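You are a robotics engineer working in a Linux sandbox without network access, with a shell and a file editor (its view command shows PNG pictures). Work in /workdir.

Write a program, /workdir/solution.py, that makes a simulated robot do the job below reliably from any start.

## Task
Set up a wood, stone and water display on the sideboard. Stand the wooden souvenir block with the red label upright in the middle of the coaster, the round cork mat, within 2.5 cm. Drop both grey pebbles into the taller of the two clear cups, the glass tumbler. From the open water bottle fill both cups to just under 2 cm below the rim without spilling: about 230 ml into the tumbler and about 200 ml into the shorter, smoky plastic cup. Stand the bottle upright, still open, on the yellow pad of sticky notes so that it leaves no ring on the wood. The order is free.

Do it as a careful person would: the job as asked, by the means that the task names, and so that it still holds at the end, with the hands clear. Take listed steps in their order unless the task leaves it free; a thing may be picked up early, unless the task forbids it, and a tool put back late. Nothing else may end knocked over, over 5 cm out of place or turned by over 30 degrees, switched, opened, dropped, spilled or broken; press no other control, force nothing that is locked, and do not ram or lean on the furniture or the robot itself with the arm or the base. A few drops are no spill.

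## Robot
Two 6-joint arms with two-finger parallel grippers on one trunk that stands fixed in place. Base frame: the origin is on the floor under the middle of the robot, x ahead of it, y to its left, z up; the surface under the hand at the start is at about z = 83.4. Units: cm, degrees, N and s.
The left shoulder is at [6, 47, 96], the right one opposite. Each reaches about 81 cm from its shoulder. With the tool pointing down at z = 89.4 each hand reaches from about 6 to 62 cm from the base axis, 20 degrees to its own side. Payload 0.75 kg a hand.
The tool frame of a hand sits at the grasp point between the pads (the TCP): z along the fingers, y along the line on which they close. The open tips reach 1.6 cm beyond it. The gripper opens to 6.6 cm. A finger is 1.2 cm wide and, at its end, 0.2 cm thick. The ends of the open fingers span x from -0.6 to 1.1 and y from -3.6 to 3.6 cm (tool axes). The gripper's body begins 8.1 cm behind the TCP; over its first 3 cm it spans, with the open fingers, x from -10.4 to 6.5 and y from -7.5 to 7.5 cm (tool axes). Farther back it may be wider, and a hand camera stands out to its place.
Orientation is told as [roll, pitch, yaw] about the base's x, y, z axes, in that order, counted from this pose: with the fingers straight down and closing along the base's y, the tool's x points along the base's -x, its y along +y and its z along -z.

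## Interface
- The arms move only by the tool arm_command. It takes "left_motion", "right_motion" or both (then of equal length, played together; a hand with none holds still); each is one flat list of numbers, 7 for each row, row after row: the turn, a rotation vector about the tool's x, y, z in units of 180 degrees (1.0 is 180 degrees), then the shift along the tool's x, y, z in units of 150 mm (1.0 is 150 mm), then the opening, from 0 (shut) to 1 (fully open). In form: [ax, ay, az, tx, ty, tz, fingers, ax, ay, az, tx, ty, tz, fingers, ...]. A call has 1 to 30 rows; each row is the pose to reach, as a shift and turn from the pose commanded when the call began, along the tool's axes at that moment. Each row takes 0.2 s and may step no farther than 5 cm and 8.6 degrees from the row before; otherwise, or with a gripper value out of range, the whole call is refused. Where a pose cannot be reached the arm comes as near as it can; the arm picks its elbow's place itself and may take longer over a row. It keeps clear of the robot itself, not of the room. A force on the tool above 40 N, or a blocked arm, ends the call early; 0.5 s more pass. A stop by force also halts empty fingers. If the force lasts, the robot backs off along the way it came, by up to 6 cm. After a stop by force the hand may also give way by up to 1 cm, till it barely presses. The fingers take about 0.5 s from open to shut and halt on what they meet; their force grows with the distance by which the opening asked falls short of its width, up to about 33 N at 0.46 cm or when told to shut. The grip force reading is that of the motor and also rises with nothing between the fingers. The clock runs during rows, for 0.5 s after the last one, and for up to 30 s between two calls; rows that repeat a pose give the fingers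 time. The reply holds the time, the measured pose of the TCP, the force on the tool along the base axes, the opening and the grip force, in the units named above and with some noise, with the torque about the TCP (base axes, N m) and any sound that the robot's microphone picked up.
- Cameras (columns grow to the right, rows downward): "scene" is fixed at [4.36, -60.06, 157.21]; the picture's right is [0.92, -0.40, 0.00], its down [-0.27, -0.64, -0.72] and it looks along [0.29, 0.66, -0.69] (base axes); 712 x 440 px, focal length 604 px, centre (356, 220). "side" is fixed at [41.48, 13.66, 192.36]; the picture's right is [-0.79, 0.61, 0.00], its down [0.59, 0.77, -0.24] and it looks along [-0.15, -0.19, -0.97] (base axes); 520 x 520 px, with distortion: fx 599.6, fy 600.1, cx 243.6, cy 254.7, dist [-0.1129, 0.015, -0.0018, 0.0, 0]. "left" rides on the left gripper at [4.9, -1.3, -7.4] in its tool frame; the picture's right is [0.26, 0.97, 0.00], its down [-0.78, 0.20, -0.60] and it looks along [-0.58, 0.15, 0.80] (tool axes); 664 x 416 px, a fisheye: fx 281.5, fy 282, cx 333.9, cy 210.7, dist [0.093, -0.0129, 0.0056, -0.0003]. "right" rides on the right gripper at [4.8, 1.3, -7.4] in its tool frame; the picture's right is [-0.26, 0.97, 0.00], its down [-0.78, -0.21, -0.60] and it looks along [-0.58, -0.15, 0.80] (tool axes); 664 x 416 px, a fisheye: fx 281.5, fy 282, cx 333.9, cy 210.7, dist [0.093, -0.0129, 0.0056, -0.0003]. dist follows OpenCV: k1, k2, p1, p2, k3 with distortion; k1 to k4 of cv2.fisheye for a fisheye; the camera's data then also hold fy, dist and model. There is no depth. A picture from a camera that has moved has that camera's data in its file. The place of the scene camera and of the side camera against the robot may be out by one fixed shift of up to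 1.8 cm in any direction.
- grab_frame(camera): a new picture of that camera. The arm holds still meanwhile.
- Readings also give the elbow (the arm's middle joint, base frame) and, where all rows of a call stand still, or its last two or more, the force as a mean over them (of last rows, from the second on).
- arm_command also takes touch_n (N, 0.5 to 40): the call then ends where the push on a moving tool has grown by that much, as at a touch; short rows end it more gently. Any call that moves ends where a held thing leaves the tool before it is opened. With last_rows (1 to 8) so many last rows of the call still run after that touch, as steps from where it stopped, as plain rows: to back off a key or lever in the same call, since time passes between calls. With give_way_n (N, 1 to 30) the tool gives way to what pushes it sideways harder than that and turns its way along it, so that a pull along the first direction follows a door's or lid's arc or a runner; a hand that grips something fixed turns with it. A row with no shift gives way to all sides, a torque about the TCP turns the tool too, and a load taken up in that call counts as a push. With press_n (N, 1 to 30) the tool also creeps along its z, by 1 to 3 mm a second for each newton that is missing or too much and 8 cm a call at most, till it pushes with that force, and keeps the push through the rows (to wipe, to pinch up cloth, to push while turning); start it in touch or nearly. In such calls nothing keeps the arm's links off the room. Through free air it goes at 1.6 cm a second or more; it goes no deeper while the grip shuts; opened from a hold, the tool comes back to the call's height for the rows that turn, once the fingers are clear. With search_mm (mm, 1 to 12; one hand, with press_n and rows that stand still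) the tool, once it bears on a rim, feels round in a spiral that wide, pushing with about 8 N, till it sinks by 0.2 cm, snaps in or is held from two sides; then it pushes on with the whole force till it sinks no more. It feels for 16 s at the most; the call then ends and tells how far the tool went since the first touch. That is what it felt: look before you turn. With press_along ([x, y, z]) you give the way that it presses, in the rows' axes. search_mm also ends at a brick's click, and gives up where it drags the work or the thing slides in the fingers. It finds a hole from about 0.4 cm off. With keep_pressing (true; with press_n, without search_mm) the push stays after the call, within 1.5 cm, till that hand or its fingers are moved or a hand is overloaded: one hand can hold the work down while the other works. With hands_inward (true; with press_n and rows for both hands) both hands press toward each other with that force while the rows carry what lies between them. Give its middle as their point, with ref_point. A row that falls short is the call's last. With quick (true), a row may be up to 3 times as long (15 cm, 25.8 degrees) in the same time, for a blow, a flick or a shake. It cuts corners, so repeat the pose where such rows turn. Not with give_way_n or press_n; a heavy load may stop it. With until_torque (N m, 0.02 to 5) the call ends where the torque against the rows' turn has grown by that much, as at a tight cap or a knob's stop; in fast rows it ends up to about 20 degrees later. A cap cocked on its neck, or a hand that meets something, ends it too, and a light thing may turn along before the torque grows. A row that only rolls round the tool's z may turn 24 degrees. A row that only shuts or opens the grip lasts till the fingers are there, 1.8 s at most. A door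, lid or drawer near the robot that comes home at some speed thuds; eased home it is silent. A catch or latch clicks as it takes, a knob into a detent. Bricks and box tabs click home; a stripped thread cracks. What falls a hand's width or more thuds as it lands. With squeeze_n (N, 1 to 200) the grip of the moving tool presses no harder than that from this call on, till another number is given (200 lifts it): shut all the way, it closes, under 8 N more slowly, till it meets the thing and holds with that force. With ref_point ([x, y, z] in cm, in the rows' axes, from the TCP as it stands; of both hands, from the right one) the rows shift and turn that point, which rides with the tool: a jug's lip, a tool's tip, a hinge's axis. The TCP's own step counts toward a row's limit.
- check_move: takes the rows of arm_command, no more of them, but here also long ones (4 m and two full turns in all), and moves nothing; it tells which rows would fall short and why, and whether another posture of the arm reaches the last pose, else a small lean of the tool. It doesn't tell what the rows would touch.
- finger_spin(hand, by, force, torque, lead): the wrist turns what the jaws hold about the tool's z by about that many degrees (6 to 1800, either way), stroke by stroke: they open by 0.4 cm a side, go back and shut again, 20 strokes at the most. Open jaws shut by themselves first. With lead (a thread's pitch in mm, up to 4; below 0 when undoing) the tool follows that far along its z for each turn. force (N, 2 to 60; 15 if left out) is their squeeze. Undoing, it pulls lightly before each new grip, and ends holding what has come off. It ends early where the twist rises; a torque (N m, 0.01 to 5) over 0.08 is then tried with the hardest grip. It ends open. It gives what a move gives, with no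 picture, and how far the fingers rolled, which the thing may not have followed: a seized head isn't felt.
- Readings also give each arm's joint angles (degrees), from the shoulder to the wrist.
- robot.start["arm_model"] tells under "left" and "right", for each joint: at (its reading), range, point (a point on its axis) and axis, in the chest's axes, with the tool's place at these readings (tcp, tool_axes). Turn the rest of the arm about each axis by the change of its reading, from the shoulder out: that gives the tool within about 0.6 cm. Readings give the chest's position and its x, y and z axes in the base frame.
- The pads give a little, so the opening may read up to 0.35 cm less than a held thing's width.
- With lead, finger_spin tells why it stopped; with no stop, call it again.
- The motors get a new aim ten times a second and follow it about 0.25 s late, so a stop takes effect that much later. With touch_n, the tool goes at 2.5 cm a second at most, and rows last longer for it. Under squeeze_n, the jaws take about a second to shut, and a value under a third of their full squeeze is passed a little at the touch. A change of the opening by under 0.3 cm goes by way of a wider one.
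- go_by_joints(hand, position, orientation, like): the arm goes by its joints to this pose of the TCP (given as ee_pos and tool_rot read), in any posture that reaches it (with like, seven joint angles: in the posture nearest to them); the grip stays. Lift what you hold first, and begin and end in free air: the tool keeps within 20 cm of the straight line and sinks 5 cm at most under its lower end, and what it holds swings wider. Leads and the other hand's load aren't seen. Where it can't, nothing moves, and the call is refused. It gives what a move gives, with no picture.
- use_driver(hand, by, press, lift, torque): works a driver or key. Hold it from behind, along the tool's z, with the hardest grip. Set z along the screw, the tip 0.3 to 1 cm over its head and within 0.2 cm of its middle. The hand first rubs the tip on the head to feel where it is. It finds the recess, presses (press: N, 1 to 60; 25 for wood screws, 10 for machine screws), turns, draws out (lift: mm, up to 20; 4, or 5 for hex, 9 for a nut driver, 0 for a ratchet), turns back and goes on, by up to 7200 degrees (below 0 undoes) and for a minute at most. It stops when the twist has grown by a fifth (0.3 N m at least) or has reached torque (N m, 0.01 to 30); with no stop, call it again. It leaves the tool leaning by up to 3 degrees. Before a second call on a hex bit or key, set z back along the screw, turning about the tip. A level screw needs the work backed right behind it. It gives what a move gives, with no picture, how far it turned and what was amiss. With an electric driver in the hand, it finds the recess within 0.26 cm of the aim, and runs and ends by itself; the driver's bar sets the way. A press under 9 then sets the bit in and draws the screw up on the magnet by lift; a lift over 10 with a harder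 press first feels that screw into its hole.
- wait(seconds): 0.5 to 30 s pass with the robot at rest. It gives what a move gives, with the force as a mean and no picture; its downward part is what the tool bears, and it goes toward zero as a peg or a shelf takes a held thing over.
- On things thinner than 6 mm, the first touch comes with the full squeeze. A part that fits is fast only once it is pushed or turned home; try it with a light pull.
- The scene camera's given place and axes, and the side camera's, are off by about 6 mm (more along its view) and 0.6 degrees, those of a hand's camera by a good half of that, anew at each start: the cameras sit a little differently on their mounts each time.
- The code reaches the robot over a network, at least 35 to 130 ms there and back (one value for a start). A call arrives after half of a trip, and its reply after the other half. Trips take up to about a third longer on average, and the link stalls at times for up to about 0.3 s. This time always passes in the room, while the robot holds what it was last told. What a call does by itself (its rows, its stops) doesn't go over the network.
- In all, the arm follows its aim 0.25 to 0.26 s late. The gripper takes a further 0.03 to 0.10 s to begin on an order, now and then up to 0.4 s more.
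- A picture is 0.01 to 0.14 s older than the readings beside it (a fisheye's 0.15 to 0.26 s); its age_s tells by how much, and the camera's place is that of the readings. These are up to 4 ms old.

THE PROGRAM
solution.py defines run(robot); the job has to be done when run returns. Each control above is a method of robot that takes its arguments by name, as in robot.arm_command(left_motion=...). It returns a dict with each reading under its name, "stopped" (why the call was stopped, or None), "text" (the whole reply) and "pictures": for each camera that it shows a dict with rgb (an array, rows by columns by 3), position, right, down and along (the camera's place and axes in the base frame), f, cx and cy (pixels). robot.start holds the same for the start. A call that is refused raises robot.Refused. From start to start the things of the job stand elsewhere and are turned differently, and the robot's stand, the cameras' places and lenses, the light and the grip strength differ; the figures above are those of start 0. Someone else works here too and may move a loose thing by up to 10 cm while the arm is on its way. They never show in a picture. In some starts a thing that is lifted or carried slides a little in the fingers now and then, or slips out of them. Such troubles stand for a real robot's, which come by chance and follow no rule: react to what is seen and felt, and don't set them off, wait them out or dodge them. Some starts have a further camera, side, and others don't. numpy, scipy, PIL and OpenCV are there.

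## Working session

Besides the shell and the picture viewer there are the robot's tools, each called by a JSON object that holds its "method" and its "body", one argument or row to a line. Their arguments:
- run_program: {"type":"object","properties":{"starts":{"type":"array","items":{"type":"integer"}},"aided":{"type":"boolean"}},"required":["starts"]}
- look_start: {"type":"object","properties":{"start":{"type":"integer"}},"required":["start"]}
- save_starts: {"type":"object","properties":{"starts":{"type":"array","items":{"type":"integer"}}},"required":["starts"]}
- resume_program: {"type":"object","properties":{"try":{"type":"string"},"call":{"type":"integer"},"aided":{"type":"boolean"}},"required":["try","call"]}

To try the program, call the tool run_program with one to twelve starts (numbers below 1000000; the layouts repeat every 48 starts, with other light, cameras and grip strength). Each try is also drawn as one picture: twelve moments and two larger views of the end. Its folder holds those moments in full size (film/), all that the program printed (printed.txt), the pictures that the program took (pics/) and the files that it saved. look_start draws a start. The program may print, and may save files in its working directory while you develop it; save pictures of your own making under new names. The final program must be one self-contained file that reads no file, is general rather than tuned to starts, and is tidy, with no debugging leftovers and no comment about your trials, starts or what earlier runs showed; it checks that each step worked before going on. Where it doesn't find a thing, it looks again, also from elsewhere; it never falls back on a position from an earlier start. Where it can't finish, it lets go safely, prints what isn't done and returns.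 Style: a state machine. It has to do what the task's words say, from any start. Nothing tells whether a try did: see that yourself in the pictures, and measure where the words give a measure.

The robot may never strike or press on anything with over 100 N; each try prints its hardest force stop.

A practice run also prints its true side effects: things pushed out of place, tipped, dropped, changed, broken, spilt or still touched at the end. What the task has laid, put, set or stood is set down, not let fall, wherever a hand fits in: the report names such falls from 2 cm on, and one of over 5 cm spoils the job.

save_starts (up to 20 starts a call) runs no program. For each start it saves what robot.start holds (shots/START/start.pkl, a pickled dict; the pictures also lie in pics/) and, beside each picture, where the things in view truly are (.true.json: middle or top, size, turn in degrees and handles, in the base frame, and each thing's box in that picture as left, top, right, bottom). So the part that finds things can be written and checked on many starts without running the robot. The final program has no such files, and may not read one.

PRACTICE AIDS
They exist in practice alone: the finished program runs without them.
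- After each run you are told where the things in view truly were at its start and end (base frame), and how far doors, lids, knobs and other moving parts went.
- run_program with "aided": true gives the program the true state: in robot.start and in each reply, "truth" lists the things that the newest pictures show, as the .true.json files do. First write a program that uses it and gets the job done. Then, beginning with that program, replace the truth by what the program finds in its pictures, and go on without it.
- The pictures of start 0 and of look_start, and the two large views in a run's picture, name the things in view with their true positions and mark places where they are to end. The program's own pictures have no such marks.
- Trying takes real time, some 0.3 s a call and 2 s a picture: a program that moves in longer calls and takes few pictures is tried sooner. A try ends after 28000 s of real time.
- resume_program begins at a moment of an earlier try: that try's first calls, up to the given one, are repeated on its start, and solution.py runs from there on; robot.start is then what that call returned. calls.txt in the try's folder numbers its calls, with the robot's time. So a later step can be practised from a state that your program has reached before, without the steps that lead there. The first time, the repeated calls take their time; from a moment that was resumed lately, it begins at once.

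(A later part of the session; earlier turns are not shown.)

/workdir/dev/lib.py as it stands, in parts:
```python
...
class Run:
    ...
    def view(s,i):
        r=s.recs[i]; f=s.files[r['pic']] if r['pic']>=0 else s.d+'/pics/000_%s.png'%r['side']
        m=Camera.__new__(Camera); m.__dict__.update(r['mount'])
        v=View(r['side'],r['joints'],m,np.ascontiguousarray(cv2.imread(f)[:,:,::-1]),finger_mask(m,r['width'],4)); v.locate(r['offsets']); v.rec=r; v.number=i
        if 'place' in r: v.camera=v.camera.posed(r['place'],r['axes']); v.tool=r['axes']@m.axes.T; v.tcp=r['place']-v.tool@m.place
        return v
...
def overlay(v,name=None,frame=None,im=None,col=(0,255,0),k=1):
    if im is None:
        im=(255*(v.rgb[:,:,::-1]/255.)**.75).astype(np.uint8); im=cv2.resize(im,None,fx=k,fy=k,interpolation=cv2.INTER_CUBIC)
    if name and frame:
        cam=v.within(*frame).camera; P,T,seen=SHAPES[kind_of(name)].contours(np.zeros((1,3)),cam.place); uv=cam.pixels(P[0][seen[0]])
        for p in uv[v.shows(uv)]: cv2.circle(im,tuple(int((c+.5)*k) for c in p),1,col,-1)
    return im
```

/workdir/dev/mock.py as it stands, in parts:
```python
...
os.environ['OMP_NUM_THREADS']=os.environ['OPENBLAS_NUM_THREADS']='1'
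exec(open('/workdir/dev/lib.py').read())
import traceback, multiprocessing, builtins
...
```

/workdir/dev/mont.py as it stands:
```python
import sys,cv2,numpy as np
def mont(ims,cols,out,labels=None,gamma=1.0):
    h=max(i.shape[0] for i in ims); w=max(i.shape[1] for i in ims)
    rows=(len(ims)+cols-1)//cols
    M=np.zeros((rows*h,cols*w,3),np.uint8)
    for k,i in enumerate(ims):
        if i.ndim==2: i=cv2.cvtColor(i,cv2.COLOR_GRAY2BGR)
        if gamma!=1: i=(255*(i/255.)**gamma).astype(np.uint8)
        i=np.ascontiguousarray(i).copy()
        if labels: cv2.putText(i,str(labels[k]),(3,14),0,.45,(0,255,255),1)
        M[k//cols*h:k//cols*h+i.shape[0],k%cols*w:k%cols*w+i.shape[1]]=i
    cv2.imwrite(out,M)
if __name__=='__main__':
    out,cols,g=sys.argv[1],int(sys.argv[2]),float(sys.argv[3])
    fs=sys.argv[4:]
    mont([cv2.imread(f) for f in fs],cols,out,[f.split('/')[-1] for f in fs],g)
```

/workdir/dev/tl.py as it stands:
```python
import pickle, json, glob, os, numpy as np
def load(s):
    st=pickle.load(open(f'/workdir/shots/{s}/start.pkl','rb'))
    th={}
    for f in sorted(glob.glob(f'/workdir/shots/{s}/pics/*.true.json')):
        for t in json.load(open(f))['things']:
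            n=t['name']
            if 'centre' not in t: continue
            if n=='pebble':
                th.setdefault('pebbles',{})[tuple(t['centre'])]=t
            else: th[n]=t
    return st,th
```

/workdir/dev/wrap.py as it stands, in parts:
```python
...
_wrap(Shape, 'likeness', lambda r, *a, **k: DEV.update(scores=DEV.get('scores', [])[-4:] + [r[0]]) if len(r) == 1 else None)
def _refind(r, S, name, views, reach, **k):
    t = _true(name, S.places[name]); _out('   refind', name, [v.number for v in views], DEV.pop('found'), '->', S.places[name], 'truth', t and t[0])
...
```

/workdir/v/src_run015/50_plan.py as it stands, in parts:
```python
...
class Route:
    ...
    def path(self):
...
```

{"method": "run_program", "body": {
  "starts": [128,129,130,131,132,133,134,135],
  "aided": true
}}

```text
start 128: the program ran to its end; ended at 105 s after 76 calls; force stops 0; side effects: none; picture: runs/015_start128/film.png
truly, at the start (base frame, cm): wooden souvenir block middle [28.8, 4.9, 89.7], turned -90.0 degrees; coaster top [32.5, 23.9, 84.0], turned 156.0 degrees; pebble middle [37.6, -27.5, 84.1], turned -94.0 degrees; tumbler middle [32.2, -11.8, 88.0], turned 80.0 degrees; pebble middle [27.0, -22.9, 84.1], turned 57.0 degrees; water bottle middle [38.1, -35.5, 94.1], turned -174.0 degrees; clear pen cup middle [50.1, -8.3, 87.2], turned -81.0 degrees; sticky notes middle [52.4, -29.3, 83.9], turned -73.0 degrees; model ship middle [45.3, 63.0, 103.6], turned -90.0 degrees; forest picture block middle [39.5, 54.7, 87.4], turned -90.0 degrees; lid middle [47.0, -38.7, 84.1], turned -90.0 degrees; keepsake chest lid middle [50.4, 21.1, 95.4], turned to -0.0 degrees (shut 0.0, open 92.0); camera middle [48.5, 16.7, 101.1],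 turned -90.0 degrees; coaster middle [32.5, 23.9, 83.7], turned 156.0 degrees; brass trophy middle [50.0, 5.4, 93.1], turned -90.0 degrees; keepsake chest middle [50.7, 21.1, 89.0], turned -90.0 degrees
truly, at the end (base frame, cm): wooden souvenir block middle [32.4, 23.1, 90.3], turned -90.0 degrees; coaster top [32.6, 23.9, 84.0], turned 156.0 degrees; pebble middle [37.6, -27.5, 84.1], turned -94.0 degrees; tumbler middle [32.2, -11.8, 88.0], turned 80.0 degrees; pebble middle [27.0, -22.9, 84.1], turned 57.0 degrees; water bottle middle [38.1, -35.5, 94.1], turned -174.0 degrees; clear pen cup middle [50.1, -8.3, 87.2], turned -81.0 degrees; sticky notes middle [52.4, -29.3, 83.9], turned -73.0 degrees; brass trophy middle [50.0, 5.4, 93.1], turned -90.0 degrees; camera middle [48.5, 16.7, 101.1], turned -90.0 degrees; keepsake chest lid middle [50.4, 21.1, 95.4], turned to -0.0 degrees (shut 0.0, open 92.0); coaster middle [32.6, 23.9, 83.7], turned 156.0 degrees; keepsake chest drawer middle [48.6, 21.1, 85.7], slid to 0.0 (shut 0.0, open 9.0); keepsake chest middle [50.7, 21.1, 89.0], turned -90.0 degrees; sideboard drawer middle [39.1, 10.8, 73.6], slid to 0.0 (shut 0.0, open 19.5); forest picture block middle [39.5, 54.7, 87.4], turned -90.0 degrees
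truly, parts that move: keepsake chest lid turns from 0 (shut) to 92 (open) degrees: -0 at the start, -0 to -0 on the way, -0 at the end; right light bar button slides from 0 (shut) to 3 (open) mm: -0 at the start, -0 to -0 on the way, -0 at the end; keepsake chest drawer slides from 0 (shut) to 90 (open) mm: 0 at the start, 0 to 0 on the way, 0 at the end; sideboard drawer slides from 0 (shut) to 195 (open) mm: 0 at the start, 0 to 0 on the way, 0 at the end
Traceback (most recent call last):
  File "solution.py", line 2082, in run
    try: Job(_Robot(robot)).run()
         ~~~~~~~~~~~~~~~~~~~~~~^^
  File "solution.py", line 1583, in run
    state = state()
  File "solution.py", line 2017, in g
    r = f(*a, **k)
  File "solution.py", line 1771, in check_stand
    views = self.find(name)
  File "solution.py", line 1632, in find
    if reach and self.scene.refind(name, [self.uncovered(view, name) for view in views], reach, len(views) < 4):
                 ~~~~~~~~~~~~~~~~~^^^^^^^^^^^^^^^^^^^^^^^^^^^^^^^^^^^^^^^^^^^^^^^^^^^^^^^^^^^^^^^^^^^^^^^^^^^^^
  File "solution.py", line 2018, in g
    if after: after(r, *a, **k)
              ~~~~~^^^^^^^^^^^^
TypeError: _refind() takes 5 positional arguments but 6 were given

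start 129: the program ran to its end; ended at 82 s after 60 calls; force stops 1, the hardest at 40 N; side effects: none; picture: runs/015_start129/film.png
truly, at the start (base frame, cm): wooden souvenir block middle [28.8, -2.0, 89.7], turned -90.0 degrees; coaster top [31.4, 16.3, 84.0], turned 70.0 degrees; pebble middle [36.8, -24.1, 84.1], turned -33.0 degrees; tumbler middle [34.0, -17.0, 88.0], turned -90.0 degrees; pebble middle [34.0, -35.2, 84.1], turned -149.0 degrees; water bottle middle [43.7, -36.5, 94.1], turned 155.0 degrees; clear pen cup middle [50.4, -15.4, 87.2], turned -58.0 degrees; sticky notes middle [54.1, -27.0, 83.9], turned -93.0 degrees; model ship middle [45.2, 63.0, 103.6], turned -90.0 degrees; forest picture block middle [39.5, 54.7, 87.4], turned -90.0 degrees; right light bar button middle [52.2, -54.3, 95.6], slid to -0.0 (shut 0.0, open 0.3); lid middle [47.0, -45.0, 84.1], turned -90.0 degrees; keepsake chest lid middle [50.4, 14.8, 95.4], turned to -0.0 degrees (shut 0.0, open 92.0); camera middle [48.5, 10.4, 101.1], turned -90.0 degrees; coaster middle [31.4, 16.3, 83.7], turned 70.0 degrees
truly, at the end (base frame, cm): wooden souvenir block middle [29.6, -0.1, 89.7], turned -92.0 degrees; coaster top [31.4, 16.3, 84.0], turned 70.0 degrees; pebble middle [36.8, -24.1, 84.1], turned -33.0 degrees; tumbler middle [34.0, -17.0, 88.0], turned -90.0 degrees; pebble middle [34.0, -35.2, 84.1], turned -149.0 degrees; water bottle middle [43.7, -36.5, 94.1], turned 155.0 degrees; clear pen cup middle [50.4, -15.4, 87.2], turned -58.0 degrees; sticky notes middle [54.1, -27.0, 83.9], turned -93.0 degrees; coaster middle [31.4, 16.3, 83.7], turned 70.0 degrees; camera middle [48.5, 10.4, 101.1], turned -90.0 degrees; brass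 trophy middle [50.0, -0.9, 93.1], turned -90.0 degrees; keepsake chest lid middle [50.4, 14.8, 95.4], turned to -0.0 degrees (shut 0.0, open 92.0); keepsake chest drawer middle [48.6, 14.8, 85.7], slid to 0.0 (shut 0.0, open 9.0); keepsake chest middle [50.7, 14.8, 89.0], turned -90.0 degrees; sideboard drawer middle [39.1, 10.8, 73.6], slid to 0.0 (shut 0.0, open 19.5)
truly, parts that move: right light bar button slides from 0 (shut) to 3 (open) mm: -0 at the start, -0 to -0 on the way, -0 at the end; keepsake chest lid turns from 0 (shut) to 92 (open) degrees: -0 at the start, -0 to -0 on the way, -0 at the end; keepsake chest drawer slides from 0 (shut) to 90 (open) mm: 0 at the start, 0 to 0 on the way, 0 at the end; sideboard drawer slides from 0 (shut) to 195 (open) mm: 0 at the start, 0 to 0 on the way, 0 at the end
Trouble: the right arm stopped: stopped in row 4 (right hand): the force on the tool passed its limit at 40 N (the readings are from after the stop); the commanded pose is now the measured one.
Trouble: the block is not where it was.
Traceback (most recent call last):
  File "solution.py", line 2082, in run
    try: Job(_Robot(robot)).run()
         ~~~~~~~~~~~~~~~~~~~~~~^^
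  File "solution.py", line 1583, in run
    state = state()
  File "solution.py", line 2017, in g
    r = f(*a, **k)
  File "solution.py", line 1759, in recover
    if self.doubted and self.failures[self.task] < PATIENCE and not self.find(self.doubted):
                                                                    ~~~~~~~~~^^^^^^^^^^^^^^
  File "solution.py", line 1632, in find
    if reach and self.scene.refind(name, [self.uncovered(view, name) for view in views], reach, len(views) < 4):
                 ~~~~~~~~~~~~~~~~~^^^^^^^^^^^^^^^^^^^^^^^^^^^^^^^^^^^^^^^^^^^^^^^^^^^^^^^^^^^^^^^^^^^^^^^^^^^^^
  File "solution.py", line 2018, in g
    if after: after(r, *a, **k)
              ~~~~~^^^^^^^^^^^^
TypeError: _refind() takes 5 positional arguments but 6 were given

start 130: the program ran to its end; ended at 108 s after 85 calls; force stops 0; side effects: none; picture: runs/015_start130/film.png
truly, at the start (base frame, cm): wooden souvenir block middle [39.9, 3.1, 89.7], turned -90.0 degrees; coaster top [31.0, 21.7, 84.0], turned 122.0 degrees; pebble middle [36.5, -21.3, 84.1], turned 22.0 degrees; tumbler middle [29.7, -9.9, 88.0], turned 92.0 degrees; pebble middle [41.1, -12.0, 84.1], turned 62.0 degrees; water bottle middle [43.8, -27.9, 94.1], turned -17.0 degrees; clear pen cup middle [50.5, -9.3, 87.2], turned 108.0 degrees; sticky notes middle [54.5, -34.4, 83.9], turned 5.0 degrees; model ship middle [45.3, 68.0, 103.6], turned -90.0 degrees; forest picture block middle [39.5, 59.7, 87.4], turned -90.0 degrees; lid middle [47.0, -39.7, 84.1], turned -90.0 degrees; keepsake chest lid middle [50.4, 20.1, 95.4], turned to -0.0 degrees (shut 0.0, open 92.0); camera middle [48.5, 15.7, 101.1], turned -90.0 degrees; right light bar button middle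 [52.2, -49.3, 95.6], slid to -0.0 (shut 0.0, open 0.3); coaster middle [31.0, 21.7, 83.7], turned 122.0 degrees; brass trophy middle [50.0, 4.4, 93.1], turned -90.0 degrees
truly, at the end (base frame, cm): wooden souvenir block middle [30.0, 21.7, 90.3], turned -102.0 degrees; coaster top [31.0, 21.6, 84.0], turned 122.0 degrees; pebble middle [36.5, -21.3, 84.1], turned 22.0 degrees; tumbler middle [29.7, -9.9, 88.0], turned 92.0 degrees; pebble middle [41.1, -12.0, 84.1], turned 62.0 degrees; water bottle middle [43.8, -27.9, 94.1], turned -17.0 degrees; clear pen cup middle [50.5, -9.3, 87.2], turned 108.0 degrees; sticky notes middle [54.5, -34.4, 83.9], turned 5.0 degrees; coaster middle [31.0, 21.6, 83.7], turned 122.0 degrees; camera middle [48.5, 15.7, 101.1], turned -90.0 degrees; keepsake chest lid middle [50.4, 20.1, 95.4], turned to -0.0 degrees (shut 0.0, open 92.0); brass trophy middle [50.0, 4.4, 93.1], turned -90.0 degrees; keepsake chest drawer middle [48.6, 20.1, 85.7], slid to 0.0 (shut 0.0, open 9.0); keepsake chest middle [50.7, 20.1, 89.0], turned -90.0 degrees; sideboard drawer middle [39.1, 15.8, 73.6], slid to 0.0 (shut 0.0, open 19.5); forest picture block middle [39.5, 59.7, 87.4], turned -90.0 degrees
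truly, parts that move: keepsake chest lid turns from 0 (shut) to 92 (open) degrees: -0 at the start, -0 to -0 on the way, -0 at the end; right light bar button slides from 0 (shut) to 3 (open) mm: -0 at the start, -0 to -0 on the way, -0 at the end; keepsake chest drawer slides from 0 (shut) to 90 (open) mm: 0 at the start, 0 to 0 on the way, 0 at the end; sideboard drawer slides from 0 (shut) to 195 (open) mm: 0 at the start, 0 to 0 on the way, 0 at the end
Traceback (most recent call last):
  File "solution.py", line 2082, in run
    try: Job(_Robot(robot)).run()
         ~~~~~~~~~~~~~~~~~~~~~~^^
  File "solution.py", line 1583, in run
    state = state()
  File "solution.py", line 2017, in g
    r = f(*a, **k)
  File "solution.py", line 1771, in check_stand
    views = self.find(name)
  File "solution.py", line 1632, in find
    if reach and self.scene.refind(name, [self.uncovered(view, name) for view in views], reach, len(views) < 4):
                 ~~~~~~~~~~~~~~~~~^^^^^^^^^^^^^^^^^^^^^^^^^^^^^^^^^^^^^^^^^^^^^^^^^^^^^^^^^^^^^^^^^^^^^^^^^^^^^
  File "solution.py", line 2018, in g
    if after: after(r, *a, **k)
              ~~~~~^^^^^^^^^^^^
TypeError: _refind() takes 5 positional arguments but 6 were given

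start 131: the program ran to its end; ended at 99 s after 77 calls; force stops 0; side effects: none; picture: runs/015_start131/film.png
truly, at the start (base frame, cm): wooden souvenir block middle [32.6, -2.9, 89.7], turned -90.0 degrees; coaster top [33.9, 11.1, 84.0], turned -122.0 degrees; pebble middle [34.4, -36.4, 84.1], turned 124.0 degrees; tumbler middle [35.1, -17.8, 88.0], turned -179.0 degrees; pebble middle [32.9, -27.0, 84.1], turned -125.0 degrees; water bottle middle [50.2, -34.4, 94.1], turned -88.0 degrees; clear pen cup middle [53.6, -12.0, 87.2], turned -99.0 degrees; sticky notes middle [51.9, -25.7, 83.9], turned 176.0 degrees; model ship middle [45.3, 63.0, 103.6], turned -90.0 degrees; forest picture block middle [39.5, 54.7, 87.4], turned -90.0 degrees; lid middle [47.0, -45.8, 84.1], turned -90.0 degrees; keepsake chest lid middle [50.4, 14.0, 95.4], turned to -0.0 degrees (shut 0.0, open 92.0); camera middle [48.5, 9.6, 101.1], turned -90.0 degrees
truly, at the end (base frame, cm): wooden souvenir block middle [34.2, 11.0, 90.3], turned -74.0 degrees; coaster top [33.9, 11.0, 84.0], turned -121.0 degrees; pebble middle [34.4, -36.4, 84.1], turned 124.0 degrees; tumbler middle [35.1, -17.8, 88.0], turned -179.0 degrees; pebble middle [32.9, -27.0, 84.1], turned -125.0 degrees; water bottle middle [50.2, -34.4, 94.1], turned -88.0 degrees; clear pen cup middle [53.6, -12.0, 87.2], turned -99.0 degrees; sticky notes middle [51.9, -25.7, 83.9], turned 176.0 degrees; brass trophy middle [50.0, -1.7, 93.1], turned -90.0 degrees; camera middle [48.5, 9.6, 101.1], turned -90.0 degrees; coaster middle [33.9, 11.0, 83.7], turned -121.0 degrees; keepsake chest lid middle [50.4, 14.0, 95.4], turned to -0.0 degrees (shut 0.0, open 92.0); keepsake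 chest drawer middle [48.6, 14.0, 85.7], slid to 0.0 (shut 0.0, open 9.0); keepsake chest middle [50.7, 14.0, 89.0], turned -90.0 degrees; sideboard drawer middle [39.1, 10.8, 73.6], slid to 0.0 (shut 0.0, open 19.5); lid middle [47.0, -45.8, 84.1], turned -90.0 degrees
truly, parts that move: keepsake chest lid turns from 0 (shut) to 92 (open) degrees: -0 at the start, -0 to -0 on the way, -0 at the end; right light bar button slides from 0 (shut) to 3 (open) mm: -0 at the start, -0 to -0 on the way, -0 at the end; keepsake chest drawer slides from 0 (shut) to 90 (open) mm: 0 at the start, 0 to 0 on the way, 0 at the end; sideboard drawer slides from 0 (shut) to 195 (open) mm: 0 at the start, 0 to 0 on the way, 0 at the end
Traceback (most recent call last):
  File "solution.py", line 2082, in run
    try: Job(_Robot(robot)).run()
         ~~~~~~~~~~~~~~~~~~~~~~^^
  File "solution.py", line 1583, in run
    state = state()
  File "solution.py", line 2017, in g
    r = f(*a, **k)
  File "solution.py", line 1771, in check_stand
    views = self.find(name)
  File "solution.py", line 1632, in find
    if reach and self.scene.refind(name, [self.uncovered(view, name) for view in views], reach, len(views) < 4):
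                 ~~~~~~~~~~~~~~~~~^^^^^^^^^^^^^^^^^^^^^^^^^^^^^^^^^^^^^^^^^^^^^^^^^^^^^^^^^^^^^^^^^^^^^^^^^^^^^
  File "solution.py", line 2018, in g
    if after: after(r, *a, **k)
              ~~~~~^^^^^^^^^^^^
TypeError: _refind() takes 5 positional arguments but 6 were given

start 132: the program ran to its end; ended at 96 s after 76 calls; force stops 0; side effects: none; picture: runs/015_start132/film.png
truly, at the start (base frame, cm): wooden souvenir block middle [37.5, -7.9, 89.7], turned -90.0 degrees; coaster top [31.6, 8.9, 84.0], turned -34.0 degrees; pebble middle [34.0, -27.9, 84.1], turned -126.0 degrees; tumbler middle [35.9, -19.3, 88.0], turned -93.0 degrees; pebble middle [39.6, -28.2, 84.1], turned -43.0 degrees; water bottle middle [39.9, -35.1, 94.1], turned 7.0 degrees; clear pen cup middle [48.9, -18.2, 87.2], turned -66.0 degrees; sticky notes middle [53.1, -33.1, 83.9], turned 39.0 degrees; model ship middle [45.3, 63.0, 103.6], turned -90.0 degrees; forest picture block middle [39.5, 54.7, 87.4], turned -90.0 degrees; right light bar button middle [52.2, -54.3, 95.6], slid to -0.0 (shut 0.0, open 0.3); lid middle [47.0, -47.3, 84.1], turned -90.0 degrees; brass trophy middle [50.0, -3.2, 93.1], turned -90.0 degrees
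truly, at the end (base frame, cm): wooden souvenir block middle [31.6, 8.5, 90.3], turned -89.0 degrees; coaster top [31.6, 9.2, 84.0], turned -33.0 degrees; pebble middle [34.0, -27.9, 84.1], turned -126.0 degrees; tumbler middle [35.9, -19.3, 88.0], turned -93.0 degrees; pebble middle [39.6, -28.2, 84.1], turned -43.0 degrees; water bottle middle [39.9, -35.1, 94.1], turned 7.0 degrees; clear pen cup middle [48.9, -18.2, 87.2], turned -66.0 degrees; sticky notes middle [53.1, -33.1, 83.9], turned 39.0 degrees; camera middle [48.5, 8.1, 101.1], turned -90.0 degrees; coaster middle [31.6, 9.2, 83.7], turned -33.0 degrees; brass trophy middle [50.0, -3.2, 93.1], turned -90.0 degrees; keepsake chest lid middle [50.4, 12.5, 95.4], turned to -0.0 degrees (shut 0.0, open 92.0); keepsake chest drawer middle [48.6, 12.5, 85.7], slid to 0.0 (shut 0.0, open 9.0); keepsake chest middle [50.7, 12.5, 89.0], turned -90.0 degrees; sideboard drawer middle [39.1, 10.8, 73.6], slid to 0.0 (shut 0.0, open 19.5); forest picture block middle [39.5, 54.7, 87.4], turned -90.0 degrees
truly, parts that move: right light bar button slides from 0 (shut) to 3 (open) mm: -0 at the start, -0 to -0 on the way, -0 at the end; keepsake chest lid turns from 0 (shut) to 92 (open) degrees: -0 at the start, -0 to -0 on the way, -0 at the end; keepsake chest drawer slides from 0 (shut) to 90 (open) mm: 0 at the start, 0 to 0 on the way, 0 at the end; sideboard drawer slides from 0 (shut) to 195 (open) mm: 0 at the start, 0 to 0 on the way, 0 at the end
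Traceback (most recent call last):
  File "solution.py", line 2082, in run
    try: Job(_Robot(robot)).run()
         ~~~~~~~~~~~~~~~~~~~~~~^^
  File "solution.py", line 1583, in run
    state = state()
  File "solution.py", line 2017, in g
    r = f(*a, **k)
  File "solution.py", line 1771, in check_stand
    views = self.find(name)
  File "solution.py", line 1632, in find
    if reach and self.scene.refind(name, [self.uncovered(view, name) for view in views], reach, len(views) < 4):
                 ~~~~~~~~~~~~~~~~~^^^^^^^^^^^^^^^^^^^^^^^^^^^^^^^^^^^^^^^^^^^^^^^^^^^^^^^^^^^^^^^^^^^^^^^^^^^^^
  File "solution.py", line 2018, in g
    if after: after(r, *a, **k)
              ~~~~~^^^^^^^^^^^^
TypeError: _refind() takes 5 positional arguments but 6 were given

start 133: the program ran to its end; ended at 97 s after 75 calls; force stops 0; side effects: none; picture: runs/015_start133/film.png
truly, at the start (base frame, cm): wooden souvenir block middle [28.9, 3.2, 89.7], turned -90.0 degrees; coaster top [31.8, 22.6, 84.0], turned -173.0 degrees; pebble middle [32.2, -15.5, 84.1], turned -130.0 degrees; tumbler middle [38.7, -6.2, 88.0], turned -112.0 degrees; pebble middle [30.0, -23.0, 84.1], turned -3.0 degrees; water bottle middle [38.2, -24.4, 94.1], turned 40.0 degrees; clear pen cup middle [51.5, -10.2, 87.2], turned -84.0 degrees; sticky notes middle [49.0, -28.2, 83.9], turned 74.0 degrees; model ship middle [45.2, 68.0, 103.6], turned -90.0 degrees; forest picture block middle [39.5, 59.7, 87.4], turned -90.0 degrees; keepsake chest lid middle [46.3, 23.8, 95.4], turned to -0.0 degrees (shut 0.0, open 92.0); camera middle [44.4, 19.4, 101.1], turned -90.0 degrees; lid middle [42.9, -36.0, 84.1], turned -90.0 degrees; brass trophy middle [45.9, 8.1,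 93.1], turned -90.0 degrees; keepsake chest middle [46.6, 23.8, 89.0], turned -90.0 degrees; coaster middle [31.8, 22.6, 83.7], turned -173.0 degrees
truly, at the end (base frame, cm): wooden souvenir block middle [32.3, 21.9, 90.3], turned -59.0 degrees; coaster top [31.8, 22.6, 84.0], turned -174.0 degrees; pebble middle [32.2, -15.5, 84.1], turned -130.0 degrees; tumbler middle [38.7, -6.2, 88.0], turned -112.0 degrees; pebble middle [30.0, -23.0, 84.1], turned -3.0 degrees; water bottle middle [38.2, -24.4, 94.1], turned 40.0 degrees; clear pen cup middle [51.5, -10.2, 87.2], turned -84.0 degrees; sticky notes middle [49.0, -28.2, 83.9], turned 74.0 degrees; camera middle [44.4, 19.4, 101.1], turned -90.0 degrees; coaster middle [31.8, 22.6, 83.7], turned -174.0 degrees; brass trophy middle [45.9, 8.1, 93.1], turned -90.0 degrees; keepsake chest lid middle [46.3, 23.8, 95.4], turned to -0.0 degrees (shut 0.0, open 92.0); keepsake chest drawer middle [44.5, 23.8, 85.7], slid to 0.0 (shut 0.0, open 9.0); keepsake chest middle [46.6, 23.8, 89.0], turned -90.0 degrees; sideboard drawer middle [39.1, 15.8, 73.6], slid to 0.0 (shut 0.0, open 19.5); forest picture block middle [39.5, 59.7, 87.4], turned -90.0 degrees
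truly, parts that move: keepsake chest lid turns from 0 (shut) to 92 (open) degrees: -0 at the start, -0 to -0 on the way, -0 at the end; right light bar button slides from 0 (shut) to 3 (open) mm: -0 at the start, -0 to -0 on the way, -0 at the end; keepsake chest drawer slides from 0 (shut) to 90 (open) mm: 0 at the start, 0 to 0 on the way, 0 at the end; sideboard drawer slides from 0 (shut) to 195 (open) mm: 0 at the start, 0 to 0 on the way, 0 at the end
Traceback (most recent call last):
  File "solution.py", line 2082, in run
    try: Job(_Robot(robot)).run()
         ~~~~~~~~~~~~~~~~~~~~~~^^
  File "solution.py", line 1583, in run
    state = state()
  File "solution.py", line 2017, in g
    r = f(*a, **k)
  File "solution.py", line 1771, in check_stand
    views = self.find(name)
  File "solution.py", line 1632, in find
    if reach and self.scene.refind(name, [self.uncovered(view, name) for view in views], reach, len(views) < 4):
                 ~~~~~~~~~~~~~~~~~^^^^^^^^^^^^^^^^^^^^^^^^^^^^^^^^^^^^^^^^^^^^^^^^^^^^^^^^^^^^^^^^^^^^^^^^^^^^^
  File "solution.py", line 2018, in g
    if after: after(r, *a, **k)
              ~~~~~^^^^^^^^^^^^
TypeError: _refind() takes 5 positional arguments but 6 were given

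start 134: the program ran to its end; ended at 99 s after 73 calls; force stops 0; side effects: none; picture: runs/015_start134/film.png
truly, at the start (base frame, cm): wooden souvenir block middle [29.0, 9.0, 89.7], turned -90.0 degrees; coaster top [33.2, 31.9, 84.0], turned -74.0 degrees; pebble middle [36.8, -19.5, 84.1], turned 91.0 degrees; tumbler middle [31.7, -7.4, 88.0], turned -150.0 degrees; pebble middle [45.0, -20.6, 84.1], turned -16.0 degrees; water bottle middle [37.5, -25.9, 94.1], turned -92.0 degrees; clear pen cup middle [50.2, -0.7, 87.2], turned 85.0 degrees; sticky notes middle [53.4, -22.6, 83.9], turned -110.0 degrees; camera middle [48.5, 22.5, 101.1], turned -90.0 degrees; brass trophy middle [50.0, 11.2, 93.1], turned -90.0 degrees; keepsake chest lid middle [50.4, 26.9, 95.4], turned to -0.0 degrees (shut 0.0, open 92.0); lid middle [47.0, -32.9, 84.1], turned -90.0 degrees; coaster middle [33.2, 31.9, 83.7], turned -74.0 degrees; keepsake chest middle [50.7, 26.9, 89.0], turned -90.0 degrees; keepsake chest drawer middle [48.6, 26.9, 85.7], slid to 0.0 (shut 0.0, open 9.0); right light bar button middle [52.2, -49.3, 95.6], slid to -0.0 (shut 0.0, open 0.3)
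truly, at the end (base frame, cm): wooden souvenir block middle [32.7, 31.4, 90.3], turned -89.0 degrees; coaster top [33.3, 31.8, 84.0], turned -74.0 degrees; pebble middle [36.8, -19.5, 84.1], turned 91.0 degrees; tumbler middle [31.7, -7.4, 88.0], turned -150.0 degrees; pebble middle [45.0, -20.6, 84.1], turned -16.0 degrees; water bottle middle [37.5, -25.9, 94.1], turned -92.0 degrees; clear pen cup middle [50.2, -0.7, 87.2], turned 85.0 degrees; sticky notes middle [53.4, -22.6, 83.9], turned -110.0 degrees; coaster middle [33.3, 31.8, 83.7], turned -74.0 degrees; sideboard drawer middle [39.1, 15.8, 73.6], slid to 0.0 (shut 0.0, open 19.5); camera middle [48.5, 22.5, 101.1], turned -90.0 degrees; keepsake chest drawer middle [48.6, 26.9, 85.7], slid to 0.0 (shut 0.0, open 9.0); brass trophy middle [50.0, 11.2, 93.1], turned -90.0 degrees; keepsake chest lid middle [50.4, 26.9, 95.4], turned to -0.0 degrees (shut 0.0, open 92.0); keepsake chest middle [50.7, 26.9, 89.0], turned -90.0 degrees; forest picture block middle [39.5, 59.7, 87.4], turned -90.0 degrees
truly, parts that move: keepsake chest lid turns from 0 (shut) to 92 (open) degrees: -0 at the start, -0 to -0 on the way, -0 at the end; keepsake chest drawer slides from 0 (shut) to 90 (open) mm: 0 at the start, 0 to 0 on the way, 0 at the end; right light bar button slides from 0 (shut) to 3 (open) mm: -0 at the start, -0 to -0 on the way, -0 at the end; sideboard drawer slides from 0 (shut) to 195 (open) mm: 0 at the start, 0 to 0 on the way, 0 at the end
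Traceback (most recent call last):
  File "solution.py", line 2082, in run
    try: Job(_Robot(robot)).run()
         ~~~~~~~~~~~~~~~~~~~~~~^^
  File "solution.py", line 1583, in run
    state = state()
  File "solution.py", line 2017, in g
    r = f(*a, **k)
  File "solution.py", line 1771, in check_stand
    views = self.find(name)
  File "solution.py", line 1632, in find
    if reach and self.scene.refind(name, [self.uncovered(view, name) for view in views], reach, len(views) < 4):
                 ~~~~~~~~~~~~~~~~~^^^^^^^^^^^^^^^^^^^^^^^^^^^^^^^^^^^^^^^^^^^^^^^^^^^^^^^^^^^^^^^^^^^^^^^^^^^^^
  File "solution.py", line 2018, in g
    if after: after(r, *a, **k)
              ~~~~~^^^^^^^^^^^^
TypeError: _refind() takes 5 positional arguments but 6 were given

start 135: the program ran to its end; ended at 112 s after 82 calls; force stops 0; side effects: none; picture: runs/015_start135/film.png
truly, at the start (base frame, cm): wooden souvenir block middle [37.1, 2.3, 89.7], turned -90.0 degrees; coaster top [31.7, 15.6, 84.0], turned -81.0 degrees; pebble middle [36.7, -21.4, 84.1], turned 88.0 degrees; tumbler middle [33.5, -10.1, 88.0], turned 9.0 degrees; pebble middle [46.9, -22.6, 84.1], turned 170.0 degrees; water bottle middle [39.6, -31.3, 94.1], turned -144.0 degrees; clear pen cup middle [55.3, -11.2, 87.2], turned 103.0 degrees; sticky notes middle [52.0, -32.6, 83.9], turned -71.0 degrees; model ship middle [45.3, 68.0, 103.6], turned -90.0 degrees; forest picture block middle [39.5, 59.7, 87.4], turned -90.0 degrees; lid middle [47.0, -41.6, 84.1], turned -90.0 degrees; keepsake chest lid middle [50.4, 18.2, 95.4], turned to -0.0 degrees (shut 0.0, open 92.0); camera middle [48.5, 13.8, 101.1], turned -90.0 degrees
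truly, at the end (base frame, cm): wooden souvenir block middle [31.5, 14.4, 90.3], turned -90.0 degrees; coaster top [31.7, 15.6, 84.0], turned -80.0 degrees; pebble middle [36.7, -21.4, 84.1], turned 88.0 degrees; tumbler middle [33.5, -10.1, 88.0], turned 9.0 degrees; pebble middle [46.9, -22.6, 84.1], turned 170.0 degrees; water bottle middle [39.6, -31.3, 94.1], turned -144.0 degrees; clear pen cup middle [55.3, -11.2, 87.2], turned 103.0 degrees; sticky notes middle [52.0, -32.6, 83.9], turned -71.0 degrees; coaster middle [31.7, 15.6, 83.7], turned -80.0 degrees; camera middle [48.5, 13.8, 101.1], turned -90.0 degrees; keepsake chest lid middle [50.4, 18.2, 95.4], turned to -0.0 degrees (shut 0.0, open 92.0); keepsake chest middle [50.7, 18.2, 89.0], turned -90.0 degrees; keepsake chest drawer middle [48.6, 18.2, 85.7], slid to 0.0 (shut 0.0, open 9.0); sideboard drawer middle [39.1, 15.8, 73.6], slid to 0.0 (shut 0.0, open 19.5); brass trophy middle [50.0, 2.5, 93.1], turned -90.0 degrees; model ship middle [45.3, 68.0, 103.6], turned -90.0 degrees
truly, parts that move: keepsake chest lid turns from 0 (shut) to 92 (open) degrees: -0 at the start, -0 to -0 on the way, -0 at the end; right light bar button slides from 0 (shut) to 3 (open) mm: -0 at the start, -0 to -0 on the way, -0 at the end; keepsake chest drawer slides from 0 (shut) to 90 (open) mm: 0 at the start, 0 to 0 on the way, 0 at the end; sideboard drawer slides from 0 (shut) to 195 (open) mm: 0 at the start, 0 to 0 on the way, 0 at the end
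Traceback (most recent call last):
  File "solution.py", line 2082, in run
    try: Job(_Robot(robot)).run()
         ~~~~~~~~~~~~~~~~~~~~~~^^
  File "solution.py", line 1583, in run
    state = state()
  File "solution.py", line 2017, in g
    r = f(*a, **k)
  File "solution.py", line 1771, in check_stand
    views = self.find(name)
  File "solution.py", line 1632, in find
    if reach and self.scene.refind(name, [self.uncovered(view, name) for view in views], reach, len(views) < 4):
                 ~~~~~~~~~~~~~~~~~^^^^^^^^^^^^^^^^^^^^^^^^^^^^^^^^^^^^^^^^^^^^^^^^^^^^^^^^^^^^^^^^^^^^^^^^^^^^^
  File "solution.py", line 2018, in g
    if after: after(r, *a, **k)
              ~~~~~^^^^^^^^^^^^
TypeError: _refind() takes 5 positional arguments but 6 were given
```

```bash
cd /workdir && sed -i 's/def _refind(r, S, name, views, reach, \*\*k)/def _refind(r, S, name, views, reach, *a, **k)/' dev/wrap.py && sed -n '/== pick_block/,$p' runs/015_start129/dev.txt | cut -c1-180; for s in 128 130 131 132 133 134 135; do echo "# $s"; grep -E 'spot|held|grasp |touch_down' runs/015_start$s/dev.txt | cut -c12-175; done
```

```text
 33  29.9 == pick_block block
 33  29.9    choice grasp the block cost 3.0 2 q [ 57.   6. 117.  31.  28. -50.]
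 36  51.4    spot block v12 right range 19 scores [0.44 0.37 0.37 0.42 0.37] err [-0.57 -0.23 -0.11] yaw 178 tilt 0.4
 40  54.9    spot block v13 right range 15 scores [0.22 0.29 0.22 0.44 0.28] err [-0.46  0.03 -0.25] yaw 178 tilt 0.9
 42  57.1    TEXT stopped in row 4 (right hand): the force on the tool passed its limit at 40 N (the readings are from after the stop); the commanded pose is now the measured one [
 42  58.8 !! Trouble: the right arm stopped: stopped in row 4 (right hand): the force on the tool passed its limit at 40 N (the readings are from after the stop); the commanded pos
 42  58.8 == recover block
 43  58.8    TEXT None ['stops so far: 1, the hardest at 40 N']
 44  60.8    TEXT None ['stops so far: 1, the hardest at 40 N']
 45  63.3    TEXT None ['stops so far: 1, the hardest at 40 N']
 45  64.1 == pick_block block
 45  64.1    choice grasp the block cost 3.1 2 q [ 53.   9. 113.  36.  34. -62.]
 46  64.1    TEXT None ['stops so far: 1, the hardest at 40 N']
 47  66.1    TEXT None ['stops so far: 1, the hardest at 40 N']
 48  67.0    TRUTH MOVED wooden souvenir block [28.8, -2.0, 89.7] -> [29.6, -0.1, 89.7] tilt 0
 48  67.0    spot block v14 right range 18 scores [0.49 0.34 0.34 0.32 0.49] err [-0.47 -0.12 -0.16] yaw 177 tilt 0.3
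 49  67.0    TEXT None ['stops so far: 1, the hardest at 40 N']
 50  69.1    TEXT None ['stops so far: 1, the hardest at 40 N']
 51  70.1    TEXT None ['stops so far: 1, the hardest at 40 N']
 52  70.8    spot block v15 right range 15 scores [0.38 0.3  0.31 0.35 0.28] NONE
 52  70.8 !! Trouble: the block is not where it was.
 52  70.8 == recover block
 53  70.8    TEXT None ['stops so far: 1, the hardest at 40 N']
 54  72.8    TEXT None ['stops so far: 1, the hardest at 40 N']
 54  75.3    choice look for the block cost 0.1 [90. 70. 30.] q [ 54.   2.  89.  12.  73. -38.]
 55  75.3    TEXT None ['stops so far: 1, the hardest at 40 N']
 56  76.7    TEXT None ['stops so far: 1, the hardest at 40 N']
 57  77.4    choice look for the block cost 0.3 [-67.5  70.   30. ] q [63. -4. 96.  2. 68. -5.]
 58  77.4    TEXT None ['stops so far: 1, the hardest at 40 N']
 59  81.2    TEXT None ['stops so far: 1, the hardest at 40 N']
 60  82.0 !! Traceback (most recent call last):
  File "solution.py", line 2082, in run
    try: Job(_Robot(robot)).run()
         ~~~~~~~~~~~~~~~~~~~~~~^^
  File "solution.py", line 1583, in run
    state = state()
  File "solution.py", line 2017, in g
    r = f(*a, **k)
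  File "solution.py", line 1759, in recover
    if self.doubted and self.failures[self.task] < PATIENCE and not self.find(self.doubted):
                                                                    ~~~~~~~~~^^^^^^^^^^^^^^
  File "solution.py", line 1632, in find
    if reach and self.scene.refind(name, [self.uncovered(view, name) for view in views], reach, len(views) < 4):
                 ~~~~~~~~~~~~~~~~~^^^^^^^^^^^^^^^^^^^^^^^^^^^^^^^^^^^^^^^^^^^^^^^^^^^^^^^^^^^^^^^^^^^^^^^^^^^^^
  File "solution.py", line 2018, in g
    if after: after(r, *a, **k)
              ~~~~~^^^^^^^^^^^^
TypeError: _refind() takes 5 positional arguments but 6 were given

 60  82.0 real 98 s, cpu 21 s, pictures 18
# 128
  choice grasp the block cost 2.5 2 q [ 47.   4. 119.  41.  37. -72.]
  spot block v12 left range 18 scores [0.59 0.59 0.45 0.33 0.16] err [-0.3   0.09 -0.17] yaw 0 tilt 0.8
  spot block v13 left range 15 scores [0.49 0.37 0.37 0.49 0.35] err [-0.26  0.12 -0.15] yaw 0 tilt 0.6
  grasp left err [ 0.03 -0.07 -0.09] 0.2deg F [-3.  5.  3.] w 4.92
  held v14 [0.56 0.51 0.45 0.44 0.45] change [ 0.29  0.13 -0.74] [13.3 -0.2  1.2] tilt 12.8 w 4.92 true tilt 1 centre err [ 0.08 -1.06 -1.34]
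  spot coaster v15 right range 31 scores [0.71 0.72 0.69 0.64 0.66] err [-0.19 -0.74  0.12] yaw -0 tilt 0.6
  touch_down left err [ 0.22 -0.13  0.16] 1.3deg F [-1. -1.  5.] w 4.94 above [ 0.22 -0.13 -0.86]
# 130
  choice grasp the block cost 5.6 23 q [ 39.  18.  89.  45.  51. -73.]
  spot block v12 right range 27 scores [0.49 0.42 0.33 0.52 0.44] err [-0.04 -0.21 -0.01] yaw 1 tilt 1.2
  spot block v13 right range 23 scores [0.44 0.49 0.42 0.46 0.46] err [-0.06 -0.87  0.07] yaw 3 tilt 1.6
  grasp right err [-0.01  0.22 -0.07] 0.1deg F [-13. -12.  -0.] w 0.94
  held v14 [0.36 0.36 0.41 0.27 0.29] change [ 0.77  0.29 -2.6 ] [-3.4  1.1 -1. ] tilt 3.9 w 0.94 true tilt 2 centre err [ 0.93 -0.26 -2.35]
  spot coaster v15 left range 30 scores [0.67 0.67 0.52 0.43 0.53] err [-0.5   1.24 -0.26] yaw -0 tilt 0.2
  touch_down right err [ 0.19 -0.04 -0.24] 0.6deg F [-1. -6. -0.] w 0.94 above [ 0.19 -0.04 -2.05]
# 131
  choice grasp the block cost 3.6 3 q [ 53.  22.  88.  20.  52. -50.]
  spot block v12 left range 19 scores [0.55 0.4  0.41 0.39 0.42] err [ 0.28 -0.3   0.25] yaw 1 tilt 0.6
  spot block v13 left range 16 scores [0.48 0.3  0.47 0.37 0.41] err [ 0.38 -0.3   0.21] yaw 1 tilt 0.4
  grasp left err [ 0.16 -0.21 -0.04] 0.4deg F [-1.  1.  4.] w 4.97
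  held v14 [0.35 0.35 0.29 0.3  0.33] change [0. 0. 0.] [0. 0. 0.] tilt 0.3 w 4.97 true tilt 1 centre err [ 0.19 -0.2  -0.02]
  spot coaster v15 right range 31 scores [0.7  0.7  0.66 0.43 0.62] err [-0.44  0.3   0.18] yaw -0 tilt 0.3
  touch_down left err [ 0.23 -0.13 -0.03] 1.0deg F [ 3. -1.  2.] w 4.97 above [ 0.23 -0.13  0.04]
# 132
  choice grasp the block cost 5.1 21 q [ 35.   6.  96.  28.  62. -64.]
  spot block v12 right range 28 scores [0.56 0.57 0.57 0.37 0.36] err [-0.62  0.84 -0.09] yaw 1 tilt 0.5
  spot block v13 right range 24 scores [0.61 0.61 0.5  0.61 0.38] err [-0.64  0.63  0.06] yaw 1 tilt 0.6
  grasp right err [-0.07  0.22 -0.05] 0.4deg F [2. 0. 7.] w 0.94
  held v14 [0.48 0.49 0.4  0.48 0.41] change [-0.1   0.56  0.31] [ 7.9  0.3 -0.2] tilt 8.0 w 0.94 true tilt 1 centre err [-0.36  0.27  0.03]
  spot coaster v15 left range 26 scores [0.73 0.73 0.59 0.5  0.41] err [-0.69 -0.17  0.38] yaw 0 tilt 0.6
  touch_down right err [-0.08 -0.06 -0.11] 0.2deg F [-11. -21.  -4.] w 0.94 above [-0.08 -0.06 -0.1 ]
# 133
  choice grasp the block cost 3.4 3 q [ 52.  10. 106.  21.  45. -50.]
  spot block v12 left range 19 scores [0.36 0.57 0.57 0.32 0.3 ] err [ 0.16 -0.38  0.21] yaw -1 tilt 0.0
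  spot block v13 left range 15 scores [0.53 0.53 0.41 0.23 0.42] err [ 0.21 -0.42  0.12] yaw -0 tilt 0.4
  grasp left err [ 0.2  -0.06 -0.04] 0.3deg F [-7. 10.  1.] w 4.91
  held v14 [0.42 0.35 0.35 0.29 0.25] change [ 0.31  0.04 -0.49] [ 0.2 -1.1 -0.2] tilt 1.3 w 4.91 true tilt 1 centre err [ 0.31 -0.18  0.  ]
  spot coaster v15 right range 22 scores [0.75 0.63 0.48 0.5  0.37] err [ 0.56 -0.53  0.31] yaw 0 tilt 1.0
  touch_down left err [ 0.23 -0.13 -0.01] 0.9deg F [-2.  1.  2.] w 4.91 above [ 0.23 -0.13  0.05]
# 134
  choice grasp the block cost 2.7 3 q [ 46.   3. 116.  24.  45. -59.]
  spot block v12 left range 19 scores [0.52 0.41 0.33 0.24 0.53] err [ 0.28 -0.21  0.08] yaw 1 tilt 0.8
  spot block v13 left range 15 scores [0.33 0.3  0.48 0.22 0.32] err [ 0.31 -0.17 -0.02] yaw 1 tilt 0.4
  grasp left err [ 0.05 -0.11 -0.04] 0.3deg F [-8.  9.  1.] w 4.96
  held v14 [0.44 0.23 0.28 0.3  0.22] change [0.01 0.06 0.11] [0.2 1.6 0.3] tilt 1.6 w 4.96 true tilt 0 centre err [ 0.79 -0.15  0.07]
  spot coaster v15 right range 26 scores [0.69 0.65 0.67 0.51 0.4 ] err [-0.04  0.03  0.22] yaw -0 tilt 0.7
  touch_down left err [ 0.14 -0.26  0.16] 0.8deg F [ 1. -1.  8.] w 4.98 above [ 0.14 -0.26  0.08]
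# 135
  choice grasp the block cost 5.4 15 q [ 53.  32.  52.   9.  84. 143.]
  spot block v12 left range 27 scores [0.66 0.66 0.66 0.54 0.38] err [ 0.26  0.02 -0.18] yaw -1 tilt 0.9
  spot block v13 left range 23 scores [0.61 0.61 0.41 0.34 0.42] err [ 0.16  0.29 -0.34] yaw -1 tilt 0.7
  grasp left err [-0.07 -0.04  0.08] 0.1deg F [-7. 10.  0.] w 0.95
  held v14 [0.33 0.19 0.24 0.23 0.21] change [0. 0. 0.] [0. 0. 0.] tilt 0.1 w 0.95 true tilt 1 centre err [ 0.1   0.36 -0.46]
  spot coaster v15 right range 26 scores [0.69 0.58 0.66 0.45 0.36] err [-0.54 -0.3   0.3 ] yaw 0 tilt 0.8
  touch_down left err [ 0.01 -0.33 -0.02] 1.0deg F [-2.  0.  3.] w 0.95 above [ 0.01 -0.33 -0.48]
```

```bash
cd /workdir; cat > dev/t56.py <<'E'
# full pictures with overlay: t56.py COLS K run:views:name
exec(open('/workdir/dev/lib.py').read())
ims=[];lab=[]; K=int(sys.argv[2])
for a in sys.argv[3:]:
    d,vs,n=a.split(':'); R=Run(d); n=n.replace('_',' ')
    for i in map(int,vs.split(',')):
        v=R.view(i); im=overlay(v,k=K)
        for e in R.events:
            if e.get('view')==i and e['kind']=='spot' and e['result']: overlay(v,e['name'],e['result'],im,(0,0,255),K)
            if e.get('view')==i and e['kind']=='held':
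                overlay(v,e['name'],e['frame'],im,(0,0,255),K); overlay(v,e['name'],(v.tcp+v.tool@e['grip'][0],v.tool@e['grip'][1]),im,(0,255,0),K)
        ims.append(im[:,K*170:K*500]); lab.append('%s v%d'%(R.name[-3:],i))
if os.path.exists('v/a.png'): os.remove('v/a.png')
mont(ims,int(sys.argv[1]),'v/a.png',lab)
E
python dev/t56.py 3 2 015_start128:13,14:block 015_start131:14:block 015_start130:14:block 015_start132:14:block 015_start135:14:block
```

```text
(no output)
```

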